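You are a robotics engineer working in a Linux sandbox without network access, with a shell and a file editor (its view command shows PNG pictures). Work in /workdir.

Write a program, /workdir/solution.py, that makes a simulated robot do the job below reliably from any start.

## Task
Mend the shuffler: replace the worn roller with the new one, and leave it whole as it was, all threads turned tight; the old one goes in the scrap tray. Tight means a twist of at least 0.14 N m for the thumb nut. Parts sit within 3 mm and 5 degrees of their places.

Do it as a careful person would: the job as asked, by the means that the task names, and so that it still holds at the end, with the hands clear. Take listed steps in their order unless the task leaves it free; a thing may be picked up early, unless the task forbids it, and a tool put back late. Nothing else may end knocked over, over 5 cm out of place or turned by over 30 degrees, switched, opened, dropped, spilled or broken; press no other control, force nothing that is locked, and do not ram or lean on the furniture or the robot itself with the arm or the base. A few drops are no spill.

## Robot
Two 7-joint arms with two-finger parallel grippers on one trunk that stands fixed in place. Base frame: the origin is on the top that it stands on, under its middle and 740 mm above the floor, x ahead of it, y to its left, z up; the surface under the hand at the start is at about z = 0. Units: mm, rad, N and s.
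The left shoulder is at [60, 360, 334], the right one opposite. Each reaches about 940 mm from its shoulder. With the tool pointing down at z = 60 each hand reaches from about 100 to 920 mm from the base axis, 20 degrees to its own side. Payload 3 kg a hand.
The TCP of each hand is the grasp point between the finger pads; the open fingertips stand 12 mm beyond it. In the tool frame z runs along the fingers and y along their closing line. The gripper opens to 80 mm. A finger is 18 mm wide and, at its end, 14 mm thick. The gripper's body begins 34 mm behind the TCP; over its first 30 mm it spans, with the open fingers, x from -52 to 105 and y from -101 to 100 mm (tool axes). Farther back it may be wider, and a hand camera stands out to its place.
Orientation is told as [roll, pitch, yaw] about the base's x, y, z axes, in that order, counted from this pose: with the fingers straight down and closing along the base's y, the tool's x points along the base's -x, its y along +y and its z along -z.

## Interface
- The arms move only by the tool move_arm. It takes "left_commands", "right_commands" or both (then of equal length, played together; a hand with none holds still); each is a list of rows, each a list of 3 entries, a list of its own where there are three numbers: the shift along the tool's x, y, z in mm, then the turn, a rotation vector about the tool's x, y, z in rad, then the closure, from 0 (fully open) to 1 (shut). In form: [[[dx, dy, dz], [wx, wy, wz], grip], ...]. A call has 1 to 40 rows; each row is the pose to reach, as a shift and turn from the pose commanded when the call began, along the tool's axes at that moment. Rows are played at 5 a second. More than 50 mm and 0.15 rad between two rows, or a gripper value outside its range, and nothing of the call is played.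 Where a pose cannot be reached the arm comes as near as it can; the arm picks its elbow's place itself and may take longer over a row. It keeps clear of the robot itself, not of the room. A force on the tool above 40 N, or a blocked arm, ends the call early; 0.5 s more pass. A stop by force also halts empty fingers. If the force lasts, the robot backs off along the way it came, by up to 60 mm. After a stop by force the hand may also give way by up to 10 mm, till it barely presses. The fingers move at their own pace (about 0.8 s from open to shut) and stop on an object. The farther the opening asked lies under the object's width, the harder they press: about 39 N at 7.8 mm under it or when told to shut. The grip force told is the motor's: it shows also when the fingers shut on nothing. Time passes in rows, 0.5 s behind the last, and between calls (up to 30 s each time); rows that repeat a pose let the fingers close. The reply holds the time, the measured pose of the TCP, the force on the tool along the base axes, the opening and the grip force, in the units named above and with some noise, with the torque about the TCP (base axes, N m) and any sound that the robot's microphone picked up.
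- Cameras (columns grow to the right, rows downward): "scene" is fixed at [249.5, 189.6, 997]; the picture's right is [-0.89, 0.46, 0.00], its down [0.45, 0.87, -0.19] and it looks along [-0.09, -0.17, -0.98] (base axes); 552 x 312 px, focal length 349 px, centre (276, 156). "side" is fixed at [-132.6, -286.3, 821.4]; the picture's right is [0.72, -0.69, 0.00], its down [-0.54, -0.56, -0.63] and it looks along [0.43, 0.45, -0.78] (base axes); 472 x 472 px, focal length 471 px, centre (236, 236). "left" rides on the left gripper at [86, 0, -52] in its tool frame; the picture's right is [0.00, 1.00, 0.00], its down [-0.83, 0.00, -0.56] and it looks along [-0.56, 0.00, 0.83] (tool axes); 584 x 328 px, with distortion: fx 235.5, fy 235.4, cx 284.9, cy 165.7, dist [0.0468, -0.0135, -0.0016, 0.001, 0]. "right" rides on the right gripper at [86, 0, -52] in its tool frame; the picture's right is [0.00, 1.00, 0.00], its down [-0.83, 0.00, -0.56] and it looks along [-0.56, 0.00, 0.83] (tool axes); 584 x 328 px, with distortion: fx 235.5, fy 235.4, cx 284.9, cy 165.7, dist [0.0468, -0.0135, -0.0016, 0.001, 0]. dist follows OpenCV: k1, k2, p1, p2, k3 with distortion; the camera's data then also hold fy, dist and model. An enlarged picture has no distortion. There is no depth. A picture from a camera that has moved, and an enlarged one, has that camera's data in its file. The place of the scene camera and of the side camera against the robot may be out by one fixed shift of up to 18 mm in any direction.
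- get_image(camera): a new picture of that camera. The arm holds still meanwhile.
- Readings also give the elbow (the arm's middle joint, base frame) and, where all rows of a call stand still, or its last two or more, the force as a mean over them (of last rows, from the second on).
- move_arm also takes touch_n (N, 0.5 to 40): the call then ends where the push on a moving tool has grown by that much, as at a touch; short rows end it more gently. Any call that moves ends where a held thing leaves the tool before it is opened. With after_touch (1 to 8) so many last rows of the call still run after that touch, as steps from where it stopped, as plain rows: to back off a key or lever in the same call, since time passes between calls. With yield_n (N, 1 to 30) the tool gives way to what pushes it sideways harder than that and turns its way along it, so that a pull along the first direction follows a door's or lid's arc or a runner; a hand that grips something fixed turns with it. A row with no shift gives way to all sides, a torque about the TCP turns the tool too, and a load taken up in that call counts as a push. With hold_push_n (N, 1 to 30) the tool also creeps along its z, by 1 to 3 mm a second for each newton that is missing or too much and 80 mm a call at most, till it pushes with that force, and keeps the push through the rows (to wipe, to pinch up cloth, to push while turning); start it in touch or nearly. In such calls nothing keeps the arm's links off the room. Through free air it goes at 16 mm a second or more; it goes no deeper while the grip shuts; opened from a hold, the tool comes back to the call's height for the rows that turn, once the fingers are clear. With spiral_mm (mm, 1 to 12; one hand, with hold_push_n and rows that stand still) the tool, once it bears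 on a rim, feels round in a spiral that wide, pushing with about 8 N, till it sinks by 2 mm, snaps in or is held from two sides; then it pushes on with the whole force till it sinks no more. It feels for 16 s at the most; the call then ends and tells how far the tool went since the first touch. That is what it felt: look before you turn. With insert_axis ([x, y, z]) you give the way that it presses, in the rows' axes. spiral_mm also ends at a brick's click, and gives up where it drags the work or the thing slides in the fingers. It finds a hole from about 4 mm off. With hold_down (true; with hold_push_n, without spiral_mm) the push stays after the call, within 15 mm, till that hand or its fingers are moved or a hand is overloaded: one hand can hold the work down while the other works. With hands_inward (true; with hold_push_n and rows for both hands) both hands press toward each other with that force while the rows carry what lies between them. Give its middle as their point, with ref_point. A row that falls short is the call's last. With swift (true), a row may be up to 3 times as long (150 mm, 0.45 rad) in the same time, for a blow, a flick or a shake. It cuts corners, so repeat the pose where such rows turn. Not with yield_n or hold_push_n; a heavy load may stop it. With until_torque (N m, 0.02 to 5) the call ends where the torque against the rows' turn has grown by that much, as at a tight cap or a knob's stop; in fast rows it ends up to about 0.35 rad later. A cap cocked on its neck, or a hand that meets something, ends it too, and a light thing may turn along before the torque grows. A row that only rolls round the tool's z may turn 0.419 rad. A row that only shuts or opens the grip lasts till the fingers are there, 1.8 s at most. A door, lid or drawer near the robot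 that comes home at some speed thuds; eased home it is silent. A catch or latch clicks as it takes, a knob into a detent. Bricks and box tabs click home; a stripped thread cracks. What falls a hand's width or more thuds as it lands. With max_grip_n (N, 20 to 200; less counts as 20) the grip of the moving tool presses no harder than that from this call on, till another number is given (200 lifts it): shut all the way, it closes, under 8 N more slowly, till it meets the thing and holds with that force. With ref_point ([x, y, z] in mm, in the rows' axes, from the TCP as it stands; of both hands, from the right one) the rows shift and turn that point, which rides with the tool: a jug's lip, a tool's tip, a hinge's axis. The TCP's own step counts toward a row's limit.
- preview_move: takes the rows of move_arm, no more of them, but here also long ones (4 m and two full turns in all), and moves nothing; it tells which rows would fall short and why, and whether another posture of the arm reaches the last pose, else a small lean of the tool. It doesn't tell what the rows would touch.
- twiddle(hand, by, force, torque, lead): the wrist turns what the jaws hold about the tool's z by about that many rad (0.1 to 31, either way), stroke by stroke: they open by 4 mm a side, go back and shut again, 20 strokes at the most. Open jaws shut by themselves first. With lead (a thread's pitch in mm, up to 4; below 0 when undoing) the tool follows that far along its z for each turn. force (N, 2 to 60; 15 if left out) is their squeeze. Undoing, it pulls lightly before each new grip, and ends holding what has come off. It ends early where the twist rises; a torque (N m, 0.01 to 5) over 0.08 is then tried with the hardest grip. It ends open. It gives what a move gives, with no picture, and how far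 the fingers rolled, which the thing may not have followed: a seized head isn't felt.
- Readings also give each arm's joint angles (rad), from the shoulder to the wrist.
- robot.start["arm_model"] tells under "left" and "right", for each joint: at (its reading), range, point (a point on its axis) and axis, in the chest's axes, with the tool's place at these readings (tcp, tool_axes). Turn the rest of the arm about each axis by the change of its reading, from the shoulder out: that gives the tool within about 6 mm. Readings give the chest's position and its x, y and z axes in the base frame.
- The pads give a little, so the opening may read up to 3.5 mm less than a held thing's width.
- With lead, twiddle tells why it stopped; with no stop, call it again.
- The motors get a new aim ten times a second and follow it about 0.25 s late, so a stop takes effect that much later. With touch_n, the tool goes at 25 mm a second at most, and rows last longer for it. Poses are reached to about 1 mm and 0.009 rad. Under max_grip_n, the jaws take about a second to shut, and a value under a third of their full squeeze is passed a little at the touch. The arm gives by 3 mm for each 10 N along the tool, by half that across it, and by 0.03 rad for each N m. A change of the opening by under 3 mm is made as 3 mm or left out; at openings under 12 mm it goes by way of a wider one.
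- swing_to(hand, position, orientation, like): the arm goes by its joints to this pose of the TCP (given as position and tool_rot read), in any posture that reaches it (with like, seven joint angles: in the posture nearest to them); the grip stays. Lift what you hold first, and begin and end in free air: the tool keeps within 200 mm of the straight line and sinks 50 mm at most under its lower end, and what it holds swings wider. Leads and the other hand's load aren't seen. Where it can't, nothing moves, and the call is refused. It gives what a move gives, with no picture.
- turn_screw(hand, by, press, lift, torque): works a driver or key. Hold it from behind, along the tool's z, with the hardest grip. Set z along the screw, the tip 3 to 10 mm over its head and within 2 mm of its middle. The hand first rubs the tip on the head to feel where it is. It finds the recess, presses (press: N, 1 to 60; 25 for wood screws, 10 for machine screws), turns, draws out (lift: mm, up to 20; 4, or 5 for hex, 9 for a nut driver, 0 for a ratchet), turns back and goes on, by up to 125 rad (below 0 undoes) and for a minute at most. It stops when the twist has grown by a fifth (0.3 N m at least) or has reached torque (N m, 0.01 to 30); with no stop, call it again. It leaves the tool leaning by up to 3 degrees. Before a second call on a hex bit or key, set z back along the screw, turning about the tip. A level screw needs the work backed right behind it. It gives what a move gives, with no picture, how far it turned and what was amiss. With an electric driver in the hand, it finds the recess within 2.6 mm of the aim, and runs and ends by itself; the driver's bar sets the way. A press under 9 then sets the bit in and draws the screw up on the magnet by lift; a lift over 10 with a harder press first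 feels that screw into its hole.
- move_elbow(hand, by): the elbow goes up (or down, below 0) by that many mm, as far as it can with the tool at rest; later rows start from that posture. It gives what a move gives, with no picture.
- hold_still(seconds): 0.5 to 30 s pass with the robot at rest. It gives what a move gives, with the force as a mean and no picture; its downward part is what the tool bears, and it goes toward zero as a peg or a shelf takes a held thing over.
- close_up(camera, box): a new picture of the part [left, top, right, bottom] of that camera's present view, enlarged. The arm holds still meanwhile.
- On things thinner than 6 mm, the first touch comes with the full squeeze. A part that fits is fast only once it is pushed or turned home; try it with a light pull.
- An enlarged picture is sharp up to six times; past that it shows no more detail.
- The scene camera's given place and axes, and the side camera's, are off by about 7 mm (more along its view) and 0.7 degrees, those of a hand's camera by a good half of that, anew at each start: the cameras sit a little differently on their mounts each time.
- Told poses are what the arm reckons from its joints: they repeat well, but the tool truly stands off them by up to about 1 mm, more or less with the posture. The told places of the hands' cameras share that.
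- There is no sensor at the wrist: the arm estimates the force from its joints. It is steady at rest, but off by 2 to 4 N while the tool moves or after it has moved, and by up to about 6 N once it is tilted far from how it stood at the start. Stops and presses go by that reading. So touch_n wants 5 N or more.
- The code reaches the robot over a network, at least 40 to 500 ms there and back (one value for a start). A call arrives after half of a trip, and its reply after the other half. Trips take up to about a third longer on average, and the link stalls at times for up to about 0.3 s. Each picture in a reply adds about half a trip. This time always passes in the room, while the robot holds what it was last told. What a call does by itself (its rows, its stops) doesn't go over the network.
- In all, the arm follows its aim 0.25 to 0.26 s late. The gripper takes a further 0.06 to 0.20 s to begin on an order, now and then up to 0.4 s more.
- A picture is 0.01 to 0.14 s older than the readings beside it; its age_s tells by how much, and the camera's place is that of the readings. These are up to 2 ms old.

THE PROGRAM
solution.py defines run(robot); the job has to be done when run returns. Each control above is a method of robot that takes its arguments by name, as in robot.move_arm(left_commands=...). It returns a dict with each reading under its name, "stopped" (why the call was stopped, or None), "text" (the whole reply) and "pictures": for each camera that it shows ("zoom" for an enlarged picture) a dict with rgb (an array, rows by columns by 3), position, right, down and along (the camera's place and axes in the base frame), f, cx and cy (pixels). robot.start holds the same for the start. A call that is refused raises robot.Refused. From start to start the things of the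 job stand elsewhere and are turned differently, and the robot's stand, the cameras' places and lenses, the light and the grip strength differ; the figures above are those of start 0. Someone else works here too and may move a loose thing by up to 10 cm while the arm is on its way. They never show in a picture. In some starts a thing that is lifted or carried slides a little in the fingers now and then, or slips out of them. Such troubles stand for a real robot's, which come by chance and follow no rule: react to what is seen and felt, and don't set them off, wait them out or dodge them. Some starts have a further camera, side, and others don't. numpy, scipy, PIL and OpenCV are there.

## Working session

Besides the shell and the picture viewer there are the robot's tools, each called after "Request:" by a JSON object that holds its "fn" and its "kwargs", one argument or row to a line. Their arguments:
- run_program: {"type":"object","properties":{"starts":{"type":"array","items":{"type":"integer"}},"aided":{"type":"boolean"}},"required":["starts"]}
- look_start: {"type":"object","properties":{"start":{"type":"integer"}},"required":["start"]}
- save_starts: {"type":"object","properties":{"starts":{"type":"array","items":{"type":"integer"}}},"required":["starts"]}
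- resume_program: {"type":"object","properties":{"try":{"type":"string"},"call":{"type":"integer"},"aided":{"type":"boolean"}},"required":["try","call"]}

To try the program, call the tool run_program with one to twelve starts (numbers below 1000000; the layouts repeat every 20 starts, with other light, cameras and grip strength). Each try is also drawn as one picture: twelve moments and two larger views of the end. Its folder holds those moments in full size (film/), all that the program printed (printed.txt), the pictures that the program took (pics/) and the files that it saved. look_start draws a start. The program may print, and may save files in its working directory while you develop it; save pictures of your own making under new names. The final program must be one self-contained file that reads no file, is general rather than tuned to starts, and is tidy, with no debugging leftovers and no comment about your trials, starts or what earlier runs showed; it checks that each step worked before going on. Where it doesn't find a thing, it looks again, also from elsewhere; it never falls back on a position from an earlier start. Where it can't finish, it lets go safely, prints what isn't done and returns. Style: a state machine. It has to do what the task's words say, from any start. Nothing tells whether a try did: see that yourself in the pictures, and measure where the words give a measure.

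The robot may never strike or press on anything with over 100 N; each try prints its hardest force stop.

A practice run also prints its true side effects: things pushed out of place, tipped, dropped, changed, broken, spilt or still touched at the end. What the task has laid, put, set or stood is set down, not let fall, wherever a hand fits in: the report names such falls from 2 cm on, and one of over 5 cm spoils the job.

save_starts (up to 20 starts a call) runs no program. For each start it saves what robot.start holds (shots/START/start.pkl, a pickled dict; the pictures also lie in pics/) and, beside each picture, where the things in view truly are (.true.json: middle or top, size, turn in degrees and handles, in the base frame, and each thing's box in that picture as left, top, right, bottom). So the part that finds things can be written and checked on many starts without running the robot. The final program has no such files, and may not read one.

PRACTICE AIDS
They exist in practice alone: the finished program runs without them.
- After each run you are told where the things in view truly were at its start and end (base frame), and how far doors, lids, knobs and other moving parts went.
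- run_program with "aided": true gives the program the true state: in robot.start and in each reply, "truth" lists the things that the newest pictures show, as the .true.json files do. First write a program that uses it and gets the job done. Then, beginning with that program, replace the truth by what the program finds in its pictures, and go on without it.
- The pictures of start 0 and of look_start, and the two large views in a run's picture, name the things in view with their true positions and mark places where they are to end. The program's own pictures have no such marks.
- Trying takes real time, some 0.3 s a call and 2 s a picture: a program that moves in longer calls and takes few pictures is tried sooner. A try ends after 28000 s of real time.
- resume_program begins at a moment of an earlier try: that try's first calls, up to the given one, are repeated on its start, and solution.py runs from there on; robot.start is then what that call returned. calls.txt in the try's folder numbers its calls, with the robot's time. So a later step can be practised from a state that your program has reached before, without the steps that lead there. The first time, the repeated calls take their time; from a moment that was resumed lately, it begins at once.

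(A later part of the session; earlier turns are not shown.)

```bash
cd /workdir && cat src/c_arm.py src/d_world.py | head -c 29500
```

```text
# ---------------------------------------------------------------- the arm

# A stance is the tool's [x, y, z, roll, pitch, yaw] as the robot tells it, with the yaw unwrapped.
TOOL_DOWN = pose(turn=np.pi * Y)
OPENING = 80.0
YAW_RANGE = (-1.95, 3.5)
FOLDED, STRETCHED = 218.0, 700.0


class Retry(Exception):
    """A step did not work out; the state is entered again."""


class NoWay(Retry):
    """None of the poses in question can be reached."""


def tool_at(stance):
    return pose(stance[:3], Rotation.from_euler("xyz", stance[3:]).as_rotvec()) @ TOOL_DOWN


def stance_of(tool, yaw):
    """The stance of this tool pose whose yaw is nearest to the given one."""
    stance = np.r_[tool[:3, 3], Rotation.from_matrix((tool @ TOOL_DOWN)[:3, :3]).as_euler("xyz")]
    stance[5] = yaw + wrap(stance[5] - yaw)
    return stance


def raised(stance, by):
    return stance + np.r_[0, 0, by, 0, 0, 0]


def backed(stance, by):
    return stance - np.r_[by * tool_at(stance)[:3, 2], 0, 0, 0]


def between(stances, step, turn, sink=np.inf):
    """Stances along straight lines through the given ones, without the first, in steps no larger than these."""
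    out = []
    for a, b in zip(stances, stances[1:]):
        count = int(max(length((b - a)[:3]) / step, np.abs((b - a)[3:]).sum() / turn, (a - b)[2] / sink)) + 1
        out += [a + (b - a) * k / count for k in range(1, count + 1)]
    return out


class Arm:
    """One arm and its last readings. Moves are made from where the tool was last measured."""

    def __init__(self, robot, side):
        self.robot, self.side, self.reply = robot, side, robot.start
        self.shoulder = np.array(robot.start["arm_model"][side]["point"][1]) + robot.start["chest position"]
        self.closure = 0.0

    def read(self, name):
        return np.array(self.reply[f"{self.side}_{name}"], float)

    @property
    def width(self):
        return float(self.read("grip_width"))

    @property
    def stance(self):
        stance = np.r_[self.read("position"), self.read("tool_rot")]
        yaw = self.bearing(stance) - self.read("joint angles")[6]
        stance[5] = yaw + wrap(stance[5] - yaw)
        return stance

    @property
    def place(self):
        return tool_at(self.stance)

    def bearing(self, point):
        return np.arctan2(point[1] - self.shoulder[1], point[0] - self.shoulder[0])

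    def span(self, stance):
        """The distance from the shoulder to the wrist."""
        along = tool_at(stance)[:3, 2]
        inward = self.shoulder - (stance[:3] - 207 * along)
        return length(inward - 88 * unit(inward - along * (inward @ along)))

    def stance_for(self, tool):
        """The stance of this tool pose, or None where the wrist can't turn so far or the arm folds too tightly."""
        middle = self.bearing(tool[:3, 3]) + np.mean(YAW_RANGE)
        stance = stance_of(tool, middle)
        turns = tool[2, 2] < -0.3 and abs(stance[5] - middle) < np.ptp(YAW_RANGE) / 2
        return stance if turns and FOLDED + 12 < self.span(stance) < STRETCHED else None

    def call(self, name, **arguments):
        self.reply = getattr(self.robot, name)(**arguments)
        return self.reply["stopped"]

    def rows(self, stances):
        here, rows, last = inverse(self.place), [], np.zeros(3)
        for stance in stances:
            shift, turn = np.split(twist_of(here @ tool_at(stance)), 2)
            last = min(turn, turn - 2 * np.pi * unit(turn), key=lambda other: length(other - last))
            rows.append([shift.tolist(), last.tolist(), self.closure])
        return rows

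    def play(self, rows, **options):
        return self.call("move_arm", **{f"{self.side}_commands": rows}, **options)

    def reaches(self, stances):
        stances = between([self.stance] + list(stances), 250, 0.8)
        rows = self.rows(stances[::-(len(stances) // 41 + 1)][::-1])
        return "fall short" not in self.robot.preview_move(**{f"{self.side}_commands": rows})["text"]

    def move(self, stances, step=45.0, rest=1, **options):
        """Go through the stances, slowly where the way leads down. Tells why the arm stopped early, or None."""
        todo = between([self.stance] + list(stances), step, 0.14, 15.0)
        todo += todo[-1:] * rest
        while todo:
            batch = list(itertools.takewhile(lambda stance: abs(stance[5] - todo[0][5]) < 2.7, todo[:40]))
            stopped = self.play(self.rows(batch), **options)
            if stopped or length((self.stance - batch[-1])[:3]) > 12:
                return stopped or "the arm fell short"
            todo = todo[len(batch):]
        return None

    def open_to(self, width):
        self.closure = float(np.clip(1 - width / OPENING, 0, 1))
        return self.play([[[0, 0, 0], [0, 0, 0], self.closure]] * 2)

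    def raise_elbow(self):
        """Bring the elbow back up where it has sagged to one side."""
        ahead = unit((backed(self.stance, 207)[:3] - self.shoulder) * (1, 1, 0))
        if abs(np.cross(Z, ahead) @ (self.read("elbow") - self.shoulder)) > 90:
            self.call("move_elbow", hand=self.side, by=300)

    def settle(self):
        return self.call("hold_still", seconds=0.5)


# ---------------------------------------------------------------- what is known of the things

class Thing:
    """A part. Its pose is told in the frame of its carrier: another thing, the arm, or the table (None).
    The key is the colour by which it is found. Its levels are the heights at which it can stand, and its
    level is None while it lies in some other way. A round part has an axis."""

    def __init__(self, name, solids, key=None, levels=(0.0,), axis=None, carrier=None, local=None):
        self.name, self.key, self.axis = name, key, axis
        self.levels, self.level = levels, levels[0]
        self.carrier, self.local = carrier, local
        self.shape(solids)

    def shape(self, solids):
        self.solids = solids
        step = max(3.0, np.ptp(edge_points(solids, 10), axis=0).max() / 30)
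        top, colours = top_view(solids, step)
        self.cloud = np.vstack([edge_points(solids, step), top[colours != "table"]])

    @property
    def known(self):
        return self.local is not None and getattr(self.carrier, "known", True)

    @property
    def place(self):
        return self.local if self.carrier is None else self.carrier.place @ self.local

    def put(self, place, carrier=None):
        self.carrier = carrier
        self.local = place if carrier is None else inverse(carrier.place) @ place

    def lie(self, place):
        """Note that it lies loose. Near a pose in which it can stand, it is taken to stand."""
        if self.axis is not None:
            place = levelled(place, self.axis)
        level = min(self.levels, key=lambda z: abs(z - place[2, 3]))
        self.level = level if abs(level - place[2, 3]) < 2.5 and place[2, 2] > np.cos(0.15) else None
        self.put(place if self.level is None else upright(*place[:2, 3], level, yaw_of(place)))

    def steady(self, spread):
        """The spread without the turn about its axis, which no picture shows."""
        return spread if self.axis is None else spread * np.r_[1, 1, 1, 1.001 - self.axis]


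# ---------------------------------------------------------------- moving clear of the things

HUB = np.array([340.0, 20.0])
CEILING = 450.0


class Mover:
    """The right arm among the things that it knows of."""

    def __init__(self, robot):
        self.robot, self.arm = robot, Arm(robot, "right")
        self.things, self.portable = [], []
        self.lost, self.held_width = None, 0.0
        self.aimed, self.botched = self.arm.stance, []
        outline = edge_points(STAND, 12)
        foot = outline[(outline[:, 2] == 0) & (outline[:, 1] > 200)]
        border = np.array([(FAR_X, y, 0) for y in range(RIGHT_Y, 600, 20)] + [(x, RIGHT_Y, 0) for x in range(0, FAR_X, 20)])
        self.fixtures = np.vstack([outline] + [foot + z * Z for z in range(12, 400, 12)]
                                  + [border + z * Z for z in range(0, 760, 20)])

    @property
    def held(self):
        return next((thing for thing in self.things if thing.carrier is self.arm), None)

    @property
    def berth(self):
        """The room to leave round the things: more with a load, and most while a lost part may lie on any."""
        return 36 if self.lost else 18 if self.held else 11

    def family(self, thing):
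        return [thing] + [other for other in self.things if other.carrier is thing]

    def detach(self, thing):
        """What was told in the thing's frame stays where it is."""
        for other in self.family(thing)[1:]:
            other.put(other.place)

    def around(self, without=()):
        return [thing for thing in self.things if thing.known and thing not in without and thing is not self.held]

    def parts(self, without=()):
        return [(thing.solids, thing.place) for thing in self.around(without)]

    def clouds(self, without=()):
        return np.vstack([np.zeros((0, 3))] + [apply(thing.place, thing.cloud) for thing in self.around(without)])

    def obstacles(self, without=()):
        return np.vstack([self.fixtures, self.clouds(without)])

    def clearance(self, obstacles, margin, width=None):
        """A test of stances: the fingers keep this margin from the obstacles and the table, the hand 2 mm more.
        The load counts with the fingers, unless these are to be taken at another width."""
        tips = fingers(self.arm.width if width is None else width)
        if self.held and width is None:
            tips += placed(self.held.solids, self.held.local)
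        groups = [(solids, edge_points(solids, 12), need) for solids, need in ((tips, margin), (HAND, margin + 2))]

        def clear(stance):
            tool = tool_at(stance)
            if any((points @ tool[2, :3]).min() + tool[2, 3] < need for _, points, need in groups):
                return False
            near = apply(inverse(tool), obstacles[length(obstacles - stance[:3]) < 300])
            for solids, points, need in groups:
                inside = np.all((near > points.min(axis=0) - need) & (near < points.max(axis=0) + need), axis=1)
                if gap(solids, near[inside]) < need:
                    return False
            return True
        return clear

    def skim(self, corners, clear):
        """The way through the corners, lifted over what stands in it; None where that is too high."""
        way = np.array(corners[:1] + between(corners, 20, 0.15))
        for stance in way:
            while not clear(stance):
                stance[2] += 15
                if stance[2] > CEILING:
                    return None
        way[:, 2] = maximum_filter1d(way[:, 2], 3)
        return way

    def route(self, goal, onward=()):
        """A clear way to the goal from which the arm also reaches the onward stances. A load is carried low.
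        Where the straight way fails, the hand does its turning nearer to the middle of the table, and at last
        it first steps away from the left arm."""
        here, clouds = self.arm.stance, self.clouds()
        roomy, narrow = (self.clearance(clouds, margin) for margin in (self.berth, 2))
        off_fixtures = self.clearance(self.fixtures, 0)
        height = (min if self.held else max)(here[2], goal[2])
        for rise, swerve, sidestep in ((0, 0, 0), (0, 110, 0), (60, 170, 0), (150, 230, 0), (0, 110, 35)):
            start = here + np.r_[sidestep * unit(here[:2] - LEFT_BASE), 0, 0, 0, 0]
            up, over = raised(start, height + rise - start[2]), raised(goal, height + rise - goal[2])
            for stance in (up, over):
                stance[:2] += unit(HUB - stance[:2]) * min(swerve, length(HUB - stance[:2]))
            way = self.skim([start, up, over, goal] if swerve else [up, over], roomy)
            if way is None or not all(off_fixtures(stance) and self.arm.span(stance) > FOLDED for stance in way[1:]):
                continue
            way[0, 2], way[-1, 2] = max(way[0, 2], start[2]), max(way[-1, 2], goal[2])
            bends = np.r_[True, length(np.diff(way, 2, axis=0)) > 1e-6, True]
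            aside = between([here, start], 8, 1) if sidestep else []
            path = [*aside, *way[bends], goal]
            if all(map(narrow, aside + between(path[-2:], 15, 1))) and self.arm.reaches(path + list(onward)):
                return path
        return None

    def go(self, stances, **options):
        stopped = self.arm.move(stances, **options)
        self.check_load()
        if stopped:
            raise Retry(f"the arm stopped on its way: {stopped}")

    def visit(self, options):
        """Go to the first of the options that can be reached; one that has gone wrong before comes last. Each is
        a list of stances, of which only the first is gone to, and a tag that the caller gets back."""
        def untried():
            for option in itertools.islice(options, 40):
                if any(length((option[0][-1] - other) * (1, 1, 1, 60, 60, 60)) < 7 for other in self.botched):
                    tried.append(option)
                else:
                    yield option

        tried = []
        self.arm.raise_elbow()
        self.check_load()
        for stances, tag in itertools.chain(untried(), tried):
            path = self.route(stances[0], stances[1:])
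            if path:
                self.aimed = stances[-1]
                self.go(path)
                return tag
        raise NoWay("there is no clear way there")

    def check_load(self):
        thing = self.held
        if thing and (self.arm.width < self.held_width - 4 or "left the tool" in (self.arm.reply["stopped"] or "")):
            self.lose(thing)
            raise Retry(f"the {thing.name} slipped out of the fingers")

    def lose(self, thing):
        """Note that the thing has to be sought; till then it is taken to lie right under its last place."""
        self.detach(thing)
        place = thing.place
        floor = heights(self.parts([thing]), place[None, :3, 3])[0]
        thing.lie(upright(*place[:2, 3], floor + thing.levels[-1], yaw_of(place)))
        self.lost = thing


# ---------------------------------------------------------------- looking

CAMERA_TILT = 0.598
LOOKOUTS = np.array([(335, -60, 400, 0, 0.4, 1.3), (335, 180, 400, 0, 0.4, 1.3), (300, 280, 310, 0, 0, 1.7),
                     (240, 60, 380, 0, 0.2, 2.4), (500, 0, 400, 0, 0.2, 0.6), (440, -280, 400, 0, 0.4, 0.2)])
# How high the middle of a fallen part is over what it lies on, and turns that it may have taken.
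MIDDLE = 11.0
TUMBLES = [tilt * np.array([np.cos(heading), np.sin(heading), 0])
           for tilt, count in ((0, 1), (0.45, 4), (1.45, 12), (np.pi, 1), (2.2, 6))
           for heading in np.arange(count) * 2 * np.pi / count]


class Looker(Mover):
    """The arm with its camera: finds and measures the things."""

    def __init__(self, robot):
        super().__init__(robot)
        self.gains, self.mount = np.ones(3), np.eye(4)
        self.lens = Picture(robot.start["pictures"]["right"], self.gains)
        self.told_camera = inverse(self.arm.place) @ self.lens.told

    def camera_at(self, tool):
        """The hand camera's geometry with the tool at this pose."""
        self.lens.camera = tool @ self.told_camera @ self.mount
        return self.lens

    def hand_parts(self, tool):
        """The fingers and their load with the tool at this pose."""
        return [(fingers(self.arm.width), tool)] + ([(self.held.solids, tool @ self.held.local)] if self.held else [])

    def model(self, thing):
        """The thing's solids together with those of what it carries."""
        return thing.solids + [solid for other in self.family(thing)[1:] for solid in placed(other.solids, other.local)]

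    def focus(self, thing):
        """Points on the thing that a picture of it should show."""
        cloud = thing.cloud[np.abs(thing.cloud[:, 0]) < 67]
        cloud = cloud[cloud[:, 2] > cloud[:, 2].max() - 40]
        return apply(thing.place, cloud[::len(cloud) // 60 + 1])

    def snap(self, points=None, margin=12.0):
        """A picture of the hand camera, enlarged on these points if any are given."""
        self.arm.settle()
        self.check_load()
        lens = self.camera_at(self.arm.place)
        low, high = np.zeros(2), lens.size
        if points is not None:
            pixels, depth = lens.project(points)
            border = margin * lens.f / max(depth.min(), 50)
            low = np.clip(pixels.min(axis=0) - border, 0, lens.size - 60)
            high = np.clip(pixels.max(axis=0) + border, low + 60, lens.size)
        reply = self.robot.close_up(camera="right", box=[int(v) for v in (*low, *high)])
        return Picture(reply["pictures"]["zoom"], self.gains, self.mount, self.hand_parts(self.arm.place))

    def lookouts(self, stances=LOOKOUTS):
        """Wide pictures from those of the stances that can be reached."""
        for stance in stances:
            path = self.route(stance)
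            if path:
                self.go(path)
                yield self.snap()

    def fixed_views(self):
        """Pictures of the cameras that stand in the room."""
        for name, raw in self.robot.start["pictures"].items():
            if name not in ("left", "right"):
                raw = self.robot.close_up(camera=name, box=[0, 0, *raw["rgb"].shape[1::-1]])["pictures"]["zoom"]
                yield Picture(raw, white_balance(Picture(raw, 1.0)))

    def viewpoints(self, thing, taken, slant):
        """Stances from which the camera sees the thing, best first: near the present yaw, far from the yaws
        taken, and looking at this slant from the vertical."""
        points, options = self.focus(thing), []
        clears = self.clearance(self.clouds(), self.berth), self.clearance(self.fixtures, 10)
        distance, yaw = 135 + 0.5 * np.ptp(points, axis=0)[:2].max(), self.arm.stance[5]
        for turn, pitch, ahead, aside, further in itertools.product(
                np.arange(-8, 8) * np.pi / 8, (0, 0.35, -0.25, 0.65), (0.3, 0.05), (0, 0.5, -0.5), (1, 1.4, 1.9)):
            crowding = sum(max(0, 1.5 - abs(wrap(yaw + turn - other))) for other in taken)
            cost = (0.4 * abs(turn) + 2 * crowding + 0.5 * abs(pitch) + abs(aside) + 2 * further
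                    + 2 * abs(CAMERA_TILT - ahead - pitch - slant))
            options.append((cost, yaw + turn, pitch, ahead, aside, further))
        for _, turn, pitch, ahead, aside, further in sorted(options):
            tool = tool_at(np.array([0, 0, 0, 0, pitch, turn]))
            sight = unit(np.array([-np.sin(CAMERA_TILT - ahead), aside, np.cos(CAMERA_TILT - ahead)]))
            tool[:3, 3] = points.mean(axis=0) - apply(tool, self.told_camera[:3, 3] + further * distance * sight)
            stance = self.arm.stance_for(tool)
            if stance is None or not all(clear(stance) for clear in clears):
                continue
            lens = self.camera_at(tool)
            screens = self.parts(self.family(thing)) + self.hand_parts(tool) + [(STAND, np.eye(4))]
            free = cast(screens, lens.eye, points - lens.eye)[0] > 0.9
            if np.mean(lens.shows(lens.project(points)[0], 8)) > 0.95 and np.mean(free) > 0.75:
                yield [stance], None

    def view(self, thing, taken, margin=12.0, slant=0.3):
        """A picture of the thing from a side that is not yet among those taken."""
        self.visit(self.viewpoints(thing, taken, slant))
        taken.append(self.arm.stance[5])
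        return self.snap(self.focus(thing), margin)

    def fit_thing(self, thing, pictures, guess, spread, reaches, mount=None):
        others = self.parts(self.family(thing))
        return fit(pictures, self.model(thing), guess, thing.steady(spread), others, reaches, mount)

    def spot(self, thing, pictures):
        """Search pictures, each by itself, for a thing on the table. Tells whether it was found."""
        solids, others = self.model(thing), self.parts(self.family(thing))
        key = "red" if any(solid.colour == "red" for solid in solids) else thing.key
        found, score = best(search([picture], solids, key, others, thing.level or thing.levels[-1])
                            for picture in pictures)
        if score > 0.45:
            thing.lie(found)
        return score > 0.45

    def find(self, thing):
        """Look all over the table for the thing, until a picture shows it."""
        for picture in itertools.chain(self.lookouts(), self.fixed_views()):
            if self.spot(thing, [picture]):
                return
        raise Retry(f"the {thing.name} is not to be seen")

    def likeliest(self, thing, pictures, duds):
        """Of all points just over the table or over what stands on it, the one at which the pictures best agree
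        on the thing's colour, and how well from 0 to 1. Look-alikes, duds and hidden points have no say."""
        parts, radius = self.parts([thing]), 0.25 * np.ptp(thing.cloud, axis=0)[:2].min()
        places = np.array([(x, y, 0.0) for x in range(40, 760, 4) for y in range(-580, 580, 4)])
        places[:, 2] = heights(parts, places) + MIDDLE
        for dud in duds:
            places = places[length(places - dud) > 20]
        alike = [(grown(other.solids, 4), other.place) for other in self.around([thing]) if other.key in (thing.key, "cream")]
        votes, voters = np.zeros((2, len(places)))
        for picture in pictures:
            rays = places - picture.eye
            sees = (picture.shows(picture.project(places)[0]) & np.isinf(cast(alike, picture.eye, rays)[0])
                    & (cast(parts + picture.screens, picture.eye, rays)[0] > 1))
            votes += sees * (picture.patch(thing.key, places, radius) - picture.patch(thing.key, places, 9 * radius))
            voters += sees
        scores = votes / np.maximum(voters, min(len(pictures), 1.6))
        if scores.max(initial=0) <= 0:
            return None, 0.0
        near = length(places - places[scores.argmax()]) < 3 * radius
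        return np.average(places[near], 0, np.maximum(scores[near] - 0.5 * scores.max(), 0)), scores.max()

    def locate(self, thing):
        """Find a small part that has fallen or been moved, however it lies and whatever it lies on."""
        self.lost, duds = thing, []
        for _ in range(8):
            presumed, pictures, taken = apply(thing.place, thing.cloud.mean(axis=0)), [], []
            with contextlib.suppress(NoWay):
                while len(pictures) < 3:
                    pictures.append(self.view(thing, taken, 80, 0.45))
            middle, votes = self.likeliest(thing, pictures, duds)
            near = votes > 0.25 and length(middle - presumed) < 22 + 0.3 * np.ptp(thing.cloud)
            place, share = self.tumbled(thing, pictures, middle) if near else (None, 0.0)
            if share > 0.4:
                self.lost = None
                return thing.lie(place)
            if near or votes < 0.45:
                duds.append(middle if near else presumed)
                wider = itertools.chain(self.lookouts(), self.fixed_views())
                middle, votes = best((self.likeliest(thing, [picture], duds) for picture in wider), enough=0.6)
            if votes < 0.3:
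                break
            thing.put(upright(*middle[:2], middle[2] - MIDDLE + thing.levels[-1]))
        raise Retry(f"the {thing.name} is not to be seen")

    def tumbled(self, thing, pictures, middle):
        """The pose near this point that best fits the pictures, and how well; the fits start from the thing
        turned over in many ways. One that floats, is sunk or strays counts less."""
        def trial(guess):
            found, share, _ = self.fit_thing(thing, pictures, guess, 4 * LOOSE, (10, 7, 5, 3, 2, 1, 1))
            points = apply(found, thing.cloud)
            support = abs(min(points[:, 2].min(), gap(beneath, points))) - np.ptp(thing.levels)
            return found, share - max(support - 4.5, length(points.mean(axis=0) - middle) - 0.7 * size, 0) / 10

        centre, size, parts = thing.cloud.mean(axis=0), length(thing.cloud).max(), self.parts([thing])
        beneath = [solid for solids, T in parts for solid in placed(solids, T)]
        rough, score = pose(middle - centre), 0.0
        if thing.axis is not Z:
            found, score = search(pictures, thing.solids, thing.key, parts, middle[2] - MIDDLE + thing.levels[-1])
            rough = found if score and length(apply(found, centre) - middle) < size else rough
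        winner = trial(thing.place)
        for _ in range(2):
            guesses = (rough @ pose(centre, turn) @ pose(-centre) for turn in TUMBLES)
            winner = best(itertools.chain([winner], map(trial, guesses)), enough=0.8)
            rough = shifted(rough, apply(winner[0], centre) - apply(rough, centre))
        return winner

    def confirm(self, thing, picture, earlier=()):
        """Whether the picture shows the thing about where it was. The pose of one that stands is refined."""
        def refit(pictures, guess, reaches):
            return self.fit_thing(thing, pictures, upright(*guess[:2, 3], thing.level, yaw_of(guess)), FLAT, reaches)[:2]

        if thing.level is None:
            return self.fit_thing(thing, [picture], thing.place, LOOSE / 10, WIDENING[0])[1] > 0.45
        found, share = best((refit([picture], thing.place, reaches) for reaches in WIDENING), enough=0.85)
        points = self.focus(thing)
        moved = length(apply(found @ inverse(thing.place), points) - points).max()
        if share < 0.45 or moved > (4 if earlier else 20):
            return False
        if earlier:
            found = refit([*earlier, picture], found, WIDENING[0])[0]
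        thing.put(upright(*found[:3, 3], yaw_of(found)))
        return True

    def measure(self, thing, views=2):
        """Measure a loose thing from several sides; seek it where it has moved. Gives the pictures."""
        for attempt in range(4):
            pictures, taken = [], []
            while len(pictures) < views:
                picture = self.view(thing, taken)
                if not self.confirm(thing, picture, pictures):
                    break
                pictures.append(picture)
            else:
                return pictures
            if attempt < 2 and thing.level is not None and self.spot(thing, [self.snap()]):
                continue
            if thing in self.portable:
                self.lose(thing)
                raise Retry(f"the {thing.name} does not lie as it did")
            self.find(thing)
        raise Retry(f"the {thing.name} could not be measured")

    def glance(self, thing):
        """Bring the thing's pose up to date, from where the hand is if that will do."""
        if not self.confirm(thing, self.snap()):
            self.measure(thing, 1)
```

```bash
cd /workdir && cat src/e_hands.py
```

```text
# ---------------------------------------------------------------- taking, laying and seating parts

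HOVER, LIFT = 35.0, 22.0
LOOSENED = 13.0
STEADY = np.cos(0.38)
IN_HAND = np.array([4, 0.2, 4, 0.003, 0.2, 0.003])
# Ways in which a held thing may have slid and turned between the pads.
SLIDES = [pose((x, 0, z), turn * Y) for turn in (0, 0.35, -0.35, 0.7, -0.7) for z in (0, 4, 8) for x in (0, 5, -5)]


def level_pitch(held):
    """The tool's pitch at which a thing is upright that has this pose in the tool's frame."""
    return np.arctan2(held[0, 2], 1e-3 - held[2, 2])


class Grip:
    """A way to hold a part: the tool's pose in the part's frame, and the widths round the part and, give or take
    the play, on it. The hand may come with a turn that is no part of the hold, such as one round a roller's axis."""

    def __init__(self, tool, opening, width, turn=np.eye(4), play=3.0):
        self.tool, self.opening, self.width, self.turn, self.play = tool, opening, width, turn, play

    def on(self, place):
        return place @ self.turn @ self.tool


class Handler(Looker):
    """The arm with its fingers: takes parts, lays them down and seats them."""

    def approach(self, tool, clear, hover=HOVER):
        """The stances over this tool pose, at it and lifted off it, if the way in is clear."""
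        goal = self.arm.stance_for(tool)
        if goal is None or not clear(goal):
            return None
        above = raised(goal, hover) if self.held else backed(goal, hover)
        if self.arm.span(above) < FOLDED + 12 or not all(map(clear, between([goal, above], 12, 1))):
            return None
        return [above, goal, raised(goal, LIFT)]

    def aim(self, tool):
        return stance_of(tool, self.arm.stance[5])

    def feel(self, goal, force=5.0, step=3.0):
        """Go slowly toward the goal until something is in the way; a stop that doesn't repeat is passed.
        Tells how far the goal is off."""
        for _ in range(4):
            before = self.arm.stance
            stopped = self.arm.move([goal], step=step, rest=0, touch_n=force)
            self.check_load()
            after = self.arm.stance
            if not stopped or length((after - before)[:3]) < 1 or length((after - goal)[:3]) < 5:
                break
        return length((after - goal)[:3])

    def withdraw(self):
        self.go([backed(self.arm.stance, HOVER + 10)])

    def release(self):
        self.arm.open_to(self.held_width + LOOSENED)
        self.withdraw()

    # ------------------------------------------------------------ taking

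    def reach_round(self, thing, grips):
        """Bring the open fingers round the thing with the first of the grips that can be had."""
        base = thing.carrier or thing
        pictures = self.measure(base)
        obstacles = self.obstacles([thing])
        clears = {opening: self.clearance(obstacles, 1, opening) for opening in {grip.opening for grip in grips}}
        self.arm.open_to(grips[0].opening)
        options = ((self.approach(grip.on(thing.place), clears[grip.opening]), grip) for grip in grips)
        grip = self.visit(option for option in options if option[0])
        if abs(self.arm.width - grip.opening) > 3:
            self.arm.open_to(grip.opening)
        if not self.confirm(base, self.snap(self.focus(base)), pictures):
            raise Retry(f"the {base.name} is not where it was")
        goal = self.aim(grip.on(thing.place))
        self.go([backed(goal, 20)], rest=0)
        if self.feel(goal, force=7.0, step=5.0) > 3.5:
            self.withdraw()
            raise Retry(f"the fingers met something at the {thing.name}")
        return grip

    def shut_on(self, thing, grip):
        """Shut the fingers, which centre and square the thing between them."""
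        self.arm.open_to(0)
        if abs(self.arm.width - grip.width) > grip.play:
            self.arm.open_to(grip.opening)
            self.withdraw()
            raise Retry(f"the fingers did not get the {thing.name}")
        self.held_width = self.arm.width

    def take(self, thing, grips):
        grip = self.reach_round(thing, grips)
        self.shut_on(thing, grip)
        error = twist_of(inverse(self.arm.place) @ grip.on(thing.place))
        self.detach(thing)
        before = thing.carrier, thing.local
        thing.carrier, thing.local = self.arm, pose(error[:3] * (1, 0, 1), error[3:] * Y) @ inverse(grip.tool)
        if not self.lift():
            thing.carrier, thing.local = before
            self.release()
            raise Retry(f"the {thing.name} sticks")

    def lift(self):
        """Lift the held thing clear, or leave it where it is if it resists. Tells whether it came."""
        gripped = self.arm.stance
        stopped = self.arm.move([raised(gripped, LIFT)], step=4.0, rest=0, touch_n=9.0)
        self.check_load()
        stuck = stopped and self.arm.stance[2] < gripped[2] + LIFT - 5
        self.arm.move([gripped if stuck else raised(gripped, 2 * LIFT)], step=3.0 if stuck else 15.0)
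        self.check_load()
        return not stuck

    def check_hold(self):
        """Measure how the held thing sits in the fingers, where it may have slid."""
        thing = self.held
        picture, tool = self.snap(apply(thing.place, thing.cloud)), self.arm.place
        picture.screens = picture.screens[:1]
        solids, others, points = placed(thing.solids, thing.local), self.parts(), apply(thing.local, thing.cloud)

        def trial(slide):
            found, share, _ = fit([picture], solids, tool @ slide, IN_HAND, others, (4, 2, 1, 1))
            return found, share - length(apply(found, points) - apply(tool, points)).mean() / 60

        found, score = best(map(trial, SLIDES), enough=0.6)
        if score > 0.42:
            thing.put(found @ thing.local, self.arm)

    # ------------------------------------------------------------ setting down

    def carry(self, places, hover, base=None, pictures=()):
        """Bring the held thing over the first of these places, on the base or the table, that can be had.
        Gives that place and the stance in which the thing is there."""
        def tool(place):
            return (base.place @ place if base else place) @ inverse(thing.local)

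        thing = self.held
        self.check_hold()
        shut, loose = (self.clearance(self.obstacles(), 1, min(self.held_width + by, OPENING)) for by in (0, LOOSENED))
        options = ((self.approach(tool(place), lambda at: loose(at) and shut(at), hover), place) for place in places)
        place = self.visit(option for option in options if option[0])
        if base and not self.confirm(base, self.snap(), pictures):
            raise Retry(f"the {base.name} is not where it was")
        self.check_hold()
        return place, self.aim(tool(place))

    def free_spots(self, thing):
        """Some points of the table with room for the thing, those first that are handy and leave the hand room."""
        obstacles, size = self.clouds(), length(thing.cloud[:, :2]).max()
        spots = np.array([(x, y) for x in range(240, 560, 20) for y in range(-420, 260, 20)], float)
        gaps = np.array([length(obstacles[:, :2] - spot) for spot in spots]) - size
        cramped = np.maximum(35 + 0.35 * obstacles[:, 2] - gaps, 0).max(axis=1)
        folded = np.maximum(400 - length(spots - self.arm.shoulder[:2]), 0)
        chosen = []
        for k in np.argsort(length(spots - HUB) + 2.5 * folded + 20 * cramped):
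            if len(chosen) < 12 and gaps[k].min() > 12 and all(length(spots[k] - other) > 55 for other in chosen):
                chosen.append(spots[k])
        return chosen

    def layings(self, spots, floor, frame=np.eye(4)):
        """Poses of the held thing, within the frame, over the spots with its lowest point on the floor. It is
        tilted no more than the hand needs, and turned as little as may be."""
        thing, level = self.held, level_pitch(self.held.local)
        pitches = sorted([level, *np.arange(-0.52, 0.95, 0.07)], key=lambda pitch: abs(wrap(pitch - level)))
        for pitch, spot in itertools.product(pitches, spots):
            yaws = self.arm.bearing(apply(frame, (*spot, 0))) + np.linspace(*YAW_RANGE, 15)[1:-1]
            for yaw in yaws[np.argsort(np.abs(yaws - self.arm.stance[5]))]:
                place = tool_at(np.array([0, 0, 0, 0, pitch, yaw - yaw_of(frame)])) @ thing.local
                place[:3, 3] = *spot, floor - (thing.cloud @ place[2, :3]).min()
                yield place

    def lay(self, places, base=None, pictures=()):
        """Set the held thing down at one of the places, and see how it lies there."""
        thing = self.held
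        _, goal = self.carry(places, 45, base, pictures)
        self.go([raised(goal, 25)], rest=0)
        if self.feel(raised(goal, -6)) > 15:
            if self.arm.reply["stopped"] and not base:
                solids = placed(thing.solids, np.eye(4), "plain")
                self.things.append(Thing("something", solids, local=shifted(thing.place, -10 * Z)))
            self.go([raised(self.arm.stance, 35)])
            raise Retry(f"the {thing.name} does not come down")
        place = thing.place
        if place[2, 2] > STEADY:
            place = upright(*place[:2, 3], thing.levels[-1] + (TRAY_FLOOR if base else 0), yaw_of(place))
        thing.lie(place)
        self.release()
        if thing.level is None:
            self.locate(thing)
        else:
            self.measure(thing, 1)

    def lay_aside(self):
        self.lay(self.layings(self.free_spots(self.held), 0.0))

    def seat(self, base, pictures, seats, entry):
        """Lower the held thing into the first of these seats on the base that can be had; it enters a seat
        this far above it. Where the hold suits none of them, the thing is laid aside to be taken anew."""
        thing = self.held
        try:
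            _, goal = self.carry(seats, entry + 25, base, pictures)
        except NoWay:
            self.lay_aside()
            raise Retry(f"the {thing.name} has to be taken another way")
        self.go([raised(goal, entry + 14)], rest=0)
        self.feel(raised(goal, entry + 4), force=8.0, step=4.0)
        self.feel(raised(goal, -6), step=2.0)
        if self.arm.stance[2] - goal[2] > 2.5:
            down = self.arm.place[:3, :3].T @ -Z
            self.arm.play(self.arm.rows([self.arm.stance]), hold_push_n=8, spiral_mm=3, insert_axis=down.tolist())
            self.check_load()
        if not -4.5 < self.arm.stance[2] - goal[2] < 2.5:
            self.go([raised(goal, entry + 25)])
            raise Retry(f"the {thing.name} does not go into its seat")
```

```bash
cd /workdir && cat src/f_job.py
```

```text
# ---------------------------------------------------------------- the job

def from_above(x, y, z, yaw, pitch=0.0, back=0.0):
    """The tool at a point of a part, drawn back along its own axis."""
    return tool_at(np.array([x, y, z, 0, pitch, yaw])) @ pose(-back * Z)


def both_ways(angles):
    return [sign * angle for angle in angles for sign in ((1, -1) if angle else (1,))]


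def easiest_first(rated):
    return [grip for _, grip in sorted(rated, key=lambda entry: entry[0])]


def roller_grips():
    """Holds on a roller, each with its awkwardness. Where room is short the hand leans and pitches, keeps to
    one end, takes the axle by its ends, or comes askew, which turns the roller a little as the fingers shut."""
    for pitch, lean, skew, along, yaw in itertools.product(
            (0, 0.2, -0.2, -0.35, 0.45, 0.6, 0.72), both_ways((0, 0.12, 0.22, 0.31)), both_ways((0, 0.18, 0.33)),
            both_ways((0, 8)), QUARTERS):
        tool = from_above(0, along, 0, yaw, pitch, 5 if max(abs(pitch), abs(lean)) < 0.3 else 7)
        opening = 42 if skew else 34 if abs(lean) > 0.3 else 38
        yield (np.abs([pitch, lean, skew, along]) @ (2, 1, 5, 0.03),
               Grip(tool, opening, 21, pose(turn=skew * Z) @ pose(turn=lean * Y)))
    for lean, yaw in itertools.product(both_ways((0, 0.3, 0.55)), (0, np.pi)):
        yield 1.1 + abs(lean), Grip(from_above(0, 0, 0, yaw, 0, 5), OPENING, 2 * AXLE_HALF, pose(turn=lean * Y))


def fallen_nut_grips(place):
    """Holds on a nut however it lies, each with its awkwardness. The best let it be set down most nearly upright.
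    Where room is short the fingers take it by its ends or its shank, or come askew and square it as they shut."""
    for yaw, pitch, lean in itertools.product(
            np.arctan2(place[1, 2], place[0, 2]) + np.arange(24) * np.pi / 12,
            (-0.45, -0.38, -0.3, -0.15, 0, 0.2, 0.4, 0.6, 0.7, 0.77, 0.85), both_ways((0, 0.2, 0.4))):
        tool = tool_at(np.array([0, 0, 0, lean, pitch, yaw])) @ pose(-2 * Z)
        closing = place[:3, :3].T @ tool[:3, 1]
        by_ends = abs(closing[2]) > 0.7
        middle = pose((NUT_HEIGHT / 2 if by_ends else NUT_HEAD) * Z)
        skew = np.arctan2(closing[2], length(closing[:2])) - by_ends * np.sign(closing[2]) * np.pi / 2
        turn = middle @ pose(turn=skew * unit(np.cross(closing, Z))) @ inverse(middle)
        squared = inverse(place @ turn)
        tilt = 3 + abs(pitch) if by_ends else abs(wrap(level_pitch(inverse(squared @ tool)) - 0.2))
        cost = tilt + 2 * abs(skew) + 20 * max(abs(skew) - 0.3, 0) + abs(lean)
        for rise in range(0, 24 if place[2, 2] < -0.9 else 12, 2):
            hold = squared @ shifted(tool, (place @ middle)[:3, 3] + rise * Z)
            yield cost + 0.02 * rise + (rise > 10), Grip(hold, 42 if by_ends or abs(skew) > 0.3 else 38, 19, turn, play=7)


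QUARTERS = (np.pi / 2, -np.pi / 2)
TWELFTHS = np.arange(12) * np.pi / 6
ROLLER_GRIPS = easiest_first(roller_grips())
FEEDER_GRIPS = [Grip(from_above(WALL_X, 0, WALL_TOP - 10, yaw, pitch, 2), 36, 12)
                for pitch in (0, 0.25, -0.25, 0.5, 0.7) for yaw in QUARTERS]
NUT_GRIPS = [Grip(from_above(0, 0, NUT_HEIGHT, yaw), 38, 21) for yaw in TWELFTHS]

FEEDER_SEAT = pose(SEAT_Z * Z)
NUT_SEATS = [pose((0, side * STUD_Y, SEAT_Z + PLATE)) for side in SIDES]
IN_SEAT = np.array([3, 3, 5, 0.03, 0.03, 0.03])
THREAD_LENGTH, LEAD_IN, PITCH = 6.5, 5.0, 1.0
TIGHT = 0.22
PARKING = [(420, 560, 0.5), (250, 720, 1.1), (60, 770, 1.57), (-140, 710, 2.1)]
ATTEMPTS = 16


class State(enum.Enum):
    """The steps, each with what it has to get done. RECOVER breaks in after any trouble with the parts."""
    PARK = "moving the left arm out of the way"
    SURVEY = "finding the things"
    CALIBRATE = "measuring the shuffler"
    UNSCREW = "taking off the thumb nuts"
    OPEN = "taking off the card feeder"
    SCRAP = "putting the worn roller in the scrap tray"
    FIT_ROLLER = "fitting the new roller"
    CLOSE = "putting the card feeder back"
    SCREW = "screwing the thumb nuts tight"
    INSPECT = "checking the work"
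    RECOVER = "seeing how things stand"
    DONE = "nothing"


class Job(Handler):

    def __init__(self, robot):
        super().__init__(robot)
        studs = [solid for side in SIDES for solid in placed(STUD, pose((0, side * STUD_Y, STUD_TOP)))]
        self.shuffler = Thing("shuffler", SHUFFLER + studs, "green")
        self.feeder = Thing("card feeder", FEEDER, "red", carrier=self.shuffler, local=FEEDER_SEAT)
        self.nuts = [Thing("thumb nut", SEATED_NUT, "brass", axis=Z, carrier=self.shuffler, local=seat)
                     for seat in NUT_SEATS]
        self.worn, self.sound = (
            Thing(name, ANY_ROLLER, key, (TRAY_FLOOR + ROLLER_RADIUS, ROLLER_RADIUS), Y, self.shuffler, pose((x, 0, SLOT_Z)))
            for name, key, x in (("worn roller", "drab", SLOT_X), ("sound roller", "orange", -SLOT_X)))
        self.new = Thing("new roller", ROLLER, "orange", (REST_Z, ROLLER_RADIUS), Y)
        self.rest = Thing("roller rest", REST, carrier=self.new, local=pose(-REST_Z * Z))
        self.tray = Thing("scrap tray", TRAY, "blue")
        self.leaflet = Thing("leaflet", LEAFLET, "cream")
        self.portable = [self.feeder, *self.nuts, self.worn, self.new]
        self.things = [self.shuffler, *self.portable, self.sound, self.rest, self.tray, self.leaflet]
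        self.slot = None
        self.tight = []

    def run(self):
        state, troubled, failures = State.PARK, False, collections.Counter()
        while state is not State.DONE:
            step = State.RECOVER if troubled else state
            try:
                state, troubled = getattr(self, step.name.lower())() or state, False
            except (Retry, self.robot.Refused) as trouble:
                print(f"While {step.value}: {trouble}.")
                troubled = state not in (State.PARK, State.SURVEY, State.CALIBRATE)
                self.botched.append(self.aimed)
                failures[step] += 1
                if failures[step] >= ATTEMPTS:
                    return self.give_up(state)
        self.leave()
        print("The shuffler is mended.")

    def give_up(self, state):
        """Say what is left, and set down what is held: on a free spot, or else on whatever is under it."""
        steps = list(State)
        print("Not done:", "; ".join(step.value for step in steps[steps.index(state):-2]) + ".")
        with contextlib.suppress(Retry, self.robot.Refused):
            if self.held:
                self.lay_aside()
        with contextlib.suppress(Retry, self.robot.Refused):
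            if self.held:
                self.feel(raised(self.arm.stance, -self.arm.stance[2]))
                self.held.lie(self.held.place)
                self.release()
        self.leave()

    def leave(self):
        """Take the hand up and away from the things."""
        with contextlib.suppress(Retry, self.robot.Refused):
            self.visit(([stance], None) for stance in LOOKOUTS)

    # ------------------------------------------------------------ the states; each gives the next, or None to stay

    def park(self):
        left = Arm(self.robot, "left")
        above = left.stance
        above[2] = 400
        stopped = left.move([above] + [np.array([x, y, 400, 0, 0, yaw]) for x, y, yaw in PARKING])
        if stopped:
            raise Retry(stopped)
        x, y, _, *turn = self.arm.stance
        self.go([np.r_[x, y, 400, turn], np.r_[min(x, FAR_X - 150), y, 400, turn]])
        return State.SURVEY

    def survey(self):
        self.visit(([stance], None) for stance in LOOKOUTS)
        self.gains = self.gains * white_balance(self.snap())
        pictures = [self.snap(), *self.lookouts(LOOKOUTS[1:2])]
        found, score = search(pictures, LEAFLET, "cream", yaws=np.radians(np.arange(-150, -29, 15)))
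        if score > 0.3:
            self.leaflet.put(fit(pictures, LEAFLET, found, 3 * FLAT, (), (30, 20, 12, 8))[0])
        pictures += self.lookouts(LOOKOUTS[2:3])
        for thing in (self.shuffler, self.tray, self.new):
            if not self.spot(thing, pictures):
                self.find(thing)
        return State.CALIBRATE

    def calibrate(self):
        """Measure the shuffler from all round, and with it how the camera sits on the hand."""
        shuffler, pictures, taken = self.shuffler, [], []
        for _ in range(4):
            pictures.append(self.view(shuffler, taken))
            found, share, _ = self.fit_thing(shuffler, pictures[-1:], shuffler.place, FLAT * (1, 1, 10, 1, 1, 1),
                                             (14, 9, 6, 4, 2, 1))
            if share < 0.45:
                self.find(shuffler)
                raise Retry("the shuffler is not where it was")
            shuffler.put(upright(*found[:2, 3], 0, yaw_of(found)))
        found, share, mount = self.fit_thing(shuffler, pictures, shuffler.place, FLAT, (12, 8, 5, 3, 2, 1, 1), self.mount)
        if share < 0.55:
            raise Retry("the views of the shuffler do not agree")
        self.mount = mount
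        shuffler.put(found)
        return State.UNSCREW

    def unscrew(self):
        nut = self.held or min(self.nuts, key=lambda nut: (self.stands_aside(nut), nut.carrier is self.shuffler))
        if self.stands_aside(nut):
            return State.OPEN
        if nut.carrier is self.shuffler:
            self.turn_off(nut)
        elif not self.held:
            self.take(nut, self.nut_grips(nut))
        self.set_up(nut)

    def open(self):
        if self.stands_aside(self.feeder):
            return State.SCRAP
        if not self.held:
            self.take(self.feeder, self.feeder_grips())
        self.lay_aside()

    def scrap(self):
        if self.slot is None:
            self.tell_rollers()
        pictures = self.measure(self.tray)
        if self.scrapped():
            return State.FIT_ROLLER
        if not self.held:
            self.take(self.worn, ROLLER_GRIPS)
        self.worn.shape(WORN_ROLLER)
        spots = [(0, 0), (18, 0), (-18, 0), (0, 7), (0, -7)]
        self.lay(self.layings(spots, TRAY_FLOOR, self.tray.place), self.tray, pictures)

    def fit_roller(self):
        if self.new.carrier is self.shuffler:
            self.check_seated(self.new)
            return State.CLOSE
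        pictures = self.measure(self.shuffler)
        if not self.held:
            self.take(self.new, ROLLER_GRIPS)
        self.seat(self.shuffler, pictures, [self.slot, self.slot @ pose(turn=np.pi * Z)], 9.5)
        self.new.carrier, self.new.local = self.shuffler, self.slot
        self.release()

    def close(self):
        if self.feeder.carrier is self.shuffler:
            self.check_seated(self.feeder)
            return State.SCREW
        pictures = self.measure(self.shuffler)
        if not self.held:
            self.take(self.feeder, self.feeder_grips())
        self.seat(self.shuffler, pictures, [FEEDER_SEAT], STUD_TOP - SEAT_Z)
        self.feeder.carrier, self.feeder.local = self.shuffler, FEEDER_SEAT
        self.release()

    def screw(self):
        loose = [nut for nut in self.nuts if nut not in self.tight]
        if not loose:
            return State.INSPECT
        nut = self.held or max(loose, key=lambda nut: nut.carrier is self.shuffler)
        if nut.carrier is self.shuffler:
            self.reach_round(nut, self.nut_grips(nut))
        else:
            self.start_on_stud(nut)
        tight = self.tighten(nut)
        height = self.sighted(nut)[2, 3] - NUT_SEATS[0][2, 3]
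        self.on_thread(nut, height)
        if not tight:
            raise Retry("a thumb nut is not tight yet")
        if height > 1.5:
            self.turn_off(nut)
            raise Retry("a thumb nut jammed before it was home")
        self.on_thread(nut, 0)
        self.tight.append(nut)

    def inspect(self):
        self.measure(self.tray)
        self.measure(self.worn, 1)
        return State.DONE if self.scrapped() else State.SCRAP

    def recover(self):
        """Get the hand clear, see where the shuffler stands now, and seek what was lost."""
        self.arm.move([raised(self.arm.stance, np.clip(130 - self.arm.stance[2], 0, 30))])
        self.check_load()
        if not self.held:
            self.arm.open_to(40)
        with contextlib.suppress(NoWay):
            self.glance(self.shuffler)
        thing = self.lost
        if thing:
            self.measure(self.shuffler)
            self.locate(thing)
        if thing is self.new and thing.level == REST_Z:
            self.rest.carrier, self.rest.local = thing, pose(-REST_Z * Z)
        if thing in self.nuts:
            x, y, height = (inverse(self.shuffler.place @ self.seat_of(thing)) @ thing.place)[:3, 3]
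            if np.hypot(x, y) < 3 and -3 < height < THREAD_LENGTH + LEAD_IN and thing.place[2, 2] > 0.9:
                self.on_thread(thing, height)

    # ------------------------------------------------------------ parts of the steps

    def stands_aside(self, thing):
        return thing.carrier is None and thing.level is not None

    def scrapped(self):
        """Whether the worn roller lies within the tray."""
        x, y, z = (inverse(self.tray.place) @ self.worn.place)[:3, 3]
        return self.worn.carrier is None and abs(x) < 54 and abs(y) < 39 and z < TRAY_FLOOR + ROLLER_RADIUS + 4

    def handiest(self, thing, grips):
        """The grips in the order of how little the wrist has to turn for them."""
        yaw = self.arm.bearing(thing.place[:3, 3]) + np.mean(YAW_RANGE)
        return sorted(grips, key=lambda grip: abs(wrap(yaw_of(grip.on(thing.place) @ TOOL_DOWN) - yaw)))

    def nut_grips(self, nut):
        return self.handiest(nut, NUT_GRIPS) + ([] if nut.carrier else easiest_first(fallen_nut_grips(nut.place)))

    def feeder_grips(self):
        """Those grips come first with which the hand fits at the feeder's seat too."""
        clear = self.clearance(self.obstacles([self.feeder]), 1, FEEDER_GRIPS[0].opening)
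        seat = self.shuffler.place @ FEEDER_SEAT
        return sorted(FEEDER_GRIPS, key=lambda grip: self.approach(grip.on(seat), clear) is None)

    def set_up(self, nut):
        """Stand a nut on the table. Where the hold won't let it stand, it is laid on its side for a better one."""
        def stands(place):
            return place[2, 2] > STEADY

        def handy(place):
            heading = np.arctan2(place[1, 2], place[0, 2])
            head = apply(upright(*place[:2, 3], 0, heading), NUT_HEAD * X)
            return any(all(self.approach(from_above(*head[:2], 29, heading + turn + off, pitch), clear)
                           for off in both_ways((0, 0.2))) for turn, pitch in ((0, 0.8), (np.pi, -0.35)))

        clear = self.clearance(self.obstacles(), 12, NUT_GRIPS[0].opening)
        places = list(self.layings(self.free_spots(nut), 0.0))
        flat = sorted((place for place in places if not stands(place)), key=lambda place: round(3 * abs(place[2, 2])))
        self.lay(itertools.chain(filter(stands, places), filter(handy, flat)))
        if not self.stands_aside(nut):
            raise Retry("a thumb nut does not stand upright yet")

    def seat_of(self, nut):
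        """The seat nearest to the nut."""
        return min(NUT_SEATS, key=lambda seat: length((self.shuffler.place @ seat - nut.place)[:2, 3]))

    def on_thread(self, nut, height):
        """Note that the nut is on the nearest stud, so far above its seat."""
        nut.carrier, nut.local = self.shuffler, shifted(self.seat_of(nut), np.clip(height, 0, THREAD_LENGTH) * Z)
        nut.shape(SEATED_NUT)

    def square_round(self, nut, centre):
        """Set the open fingers upright round the nut, at the height of its head."""
        self.arm.open_to(NUT_GRIPS[0].opening - 4)
        self.go([np.r_[centre, nut.place[2, 3] + NUT_HEIGHT, 0, 0, self.arm.stance[5]]], step=5.0)

    def twiddle(self, nut, way, **options):
        """Turn the nut down (way 1) or up (way -1) for one call. Tells why that stopped, or None."""
        stopped = self.arm.call("twiddle", hand="right", by=31 * way, lead=PITCH * way, **options)
        turns = self.arm.reply.get("fingers rolled", 0) / (2 * np.pi)
        self.on_thread(nut, (nut.local - self.seat_of(nut))[2, 3] - PITCH * turns)
        if not stopped:
            self.square_round(nut, self.arm.stance[:2])
        return stopped

    def turn_off(self, nut):
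        """Turn a nut off its stud, and hold it."""
        grip = self.reach_round(nut, self.nut_grips(nut))
        for _ in range(12):
            if self.twiddle(nut, -1, force=35) and self.arm.read("gripper_force") > 5:
                self.arm.open_to(0)
                nut.shape(NUT)
                nut.carrier, nut.local, self.held_width = self.arm, inverse(grip.tool), max(self.arm.width, grip.width - 1)
                if self.lift():
                    return self.glance(self.shuffler)
                self.on_thread(nut, THREAD_LENGTH - PITCH)
                self.square_round(nut, self.arm.stance[:2])
        self.withdraw()
        raise Retry("a thumb nut does not come off")

    def start_on_stud(self, nut):
        """Put a nut on the tip of a free stud, and leave the fingers square round it."""
        pictures = self.measure(self.shuffler)
        if not self.held:
            self.take(nut, self.nut_grips(nut))
        if nut.local[2, 2] > -np.cos(0.35):
            self.set_up(nut)
            raise Retry("a thumb nut had to be set upright")
        taken = [self.seat_of(other) for other in self.tight]
        tip = shifted(next(seat for seat in NUT_SEATS if all(seat is not other for other in taken)), THREAD_LENGTH * Z)
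        self.seat(self.shuffler, pictures, [tip @ pose(turn=turn * Z) for turn in TWELFTHS], LEAD_IN)
        self.on_thread(nut, THREAD_LENGTH)
        square = np.r_[apply(nut.place, NUT_HEIGHT * Z), 0, 0, self.arm.stance[5]]
        if length((self.arm.stance - square) * (1, 1, 0.6, 60, 60, 0)) > 2:
            self.square_round(nut, square[:2])

    def tighten(self, nut):
        """Turn the nut between the fingers down, and let go of it. Tells whether its twist rose far enough."""
        for _ in range(12):
            stopped = self.twiddle(nut, 1, force=20, torque=TIGHT)
            if stopped:
                break
        self.arm.open_to(NUT_GRIPS[0].opening)
        self.withdraw()
        return "torque asked for" in (stopped or "")

    def tell_rollers(self):
        """Of the two rollers in the shuffler, the sound one is orange."""
        picture, tints = self.measure(self.shuffler, 1)[0], []
        for roller in (self.worn, self.sound):
            crest = apply(roller.place, [(0, y, ROLLER_RADIUS / 2) for y in range(-12, 13, 2)])
            tints.append(sample(picture.tint("orange"), picture.project(crest)[0][None]).mean())
        if abs(tints[0] - tints[1]) < 0.3:
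            raise Retry("the rollers look alike")
        if tints[0] > tints[1]:
            self.worn.local, self.sound.local = self.sound.local, self.worn.local
        self.sound.shape(ROLLER)
        self.slot = self.worn.local

    def sighted(self, thing):
        """The pose, in the shuffler's frame, in which a part is seen that was just left on it."""
        pictures = self.measure(self.shuffler)
        found, share = best((self.fit_thing(thing, pictures, thing.place, IN_SEAT, reaches)[:2] for reaches in WIDENING),
                            enough=0.8)
        if share < 0.4:
            thing.shape(NUT if thing in self.nuts else thing.solids)
            self.lose(thing)
            raise Retry(f"the {thing.name} is not seen in its place")
        return inverse(self.shuffler.place) @ found

    def check_seated(self, thing):
        found = self.sighted(thing)
        if length(apply(found, thing.cloud) - apply(thing.local, thing.cloud)).max() > 3:
            thing.lie(self.shuffler.place @ found)
            raise Retry(f"the {thing.name} does not sit in its place")


def run(robot):
    Job(robot).run()
```

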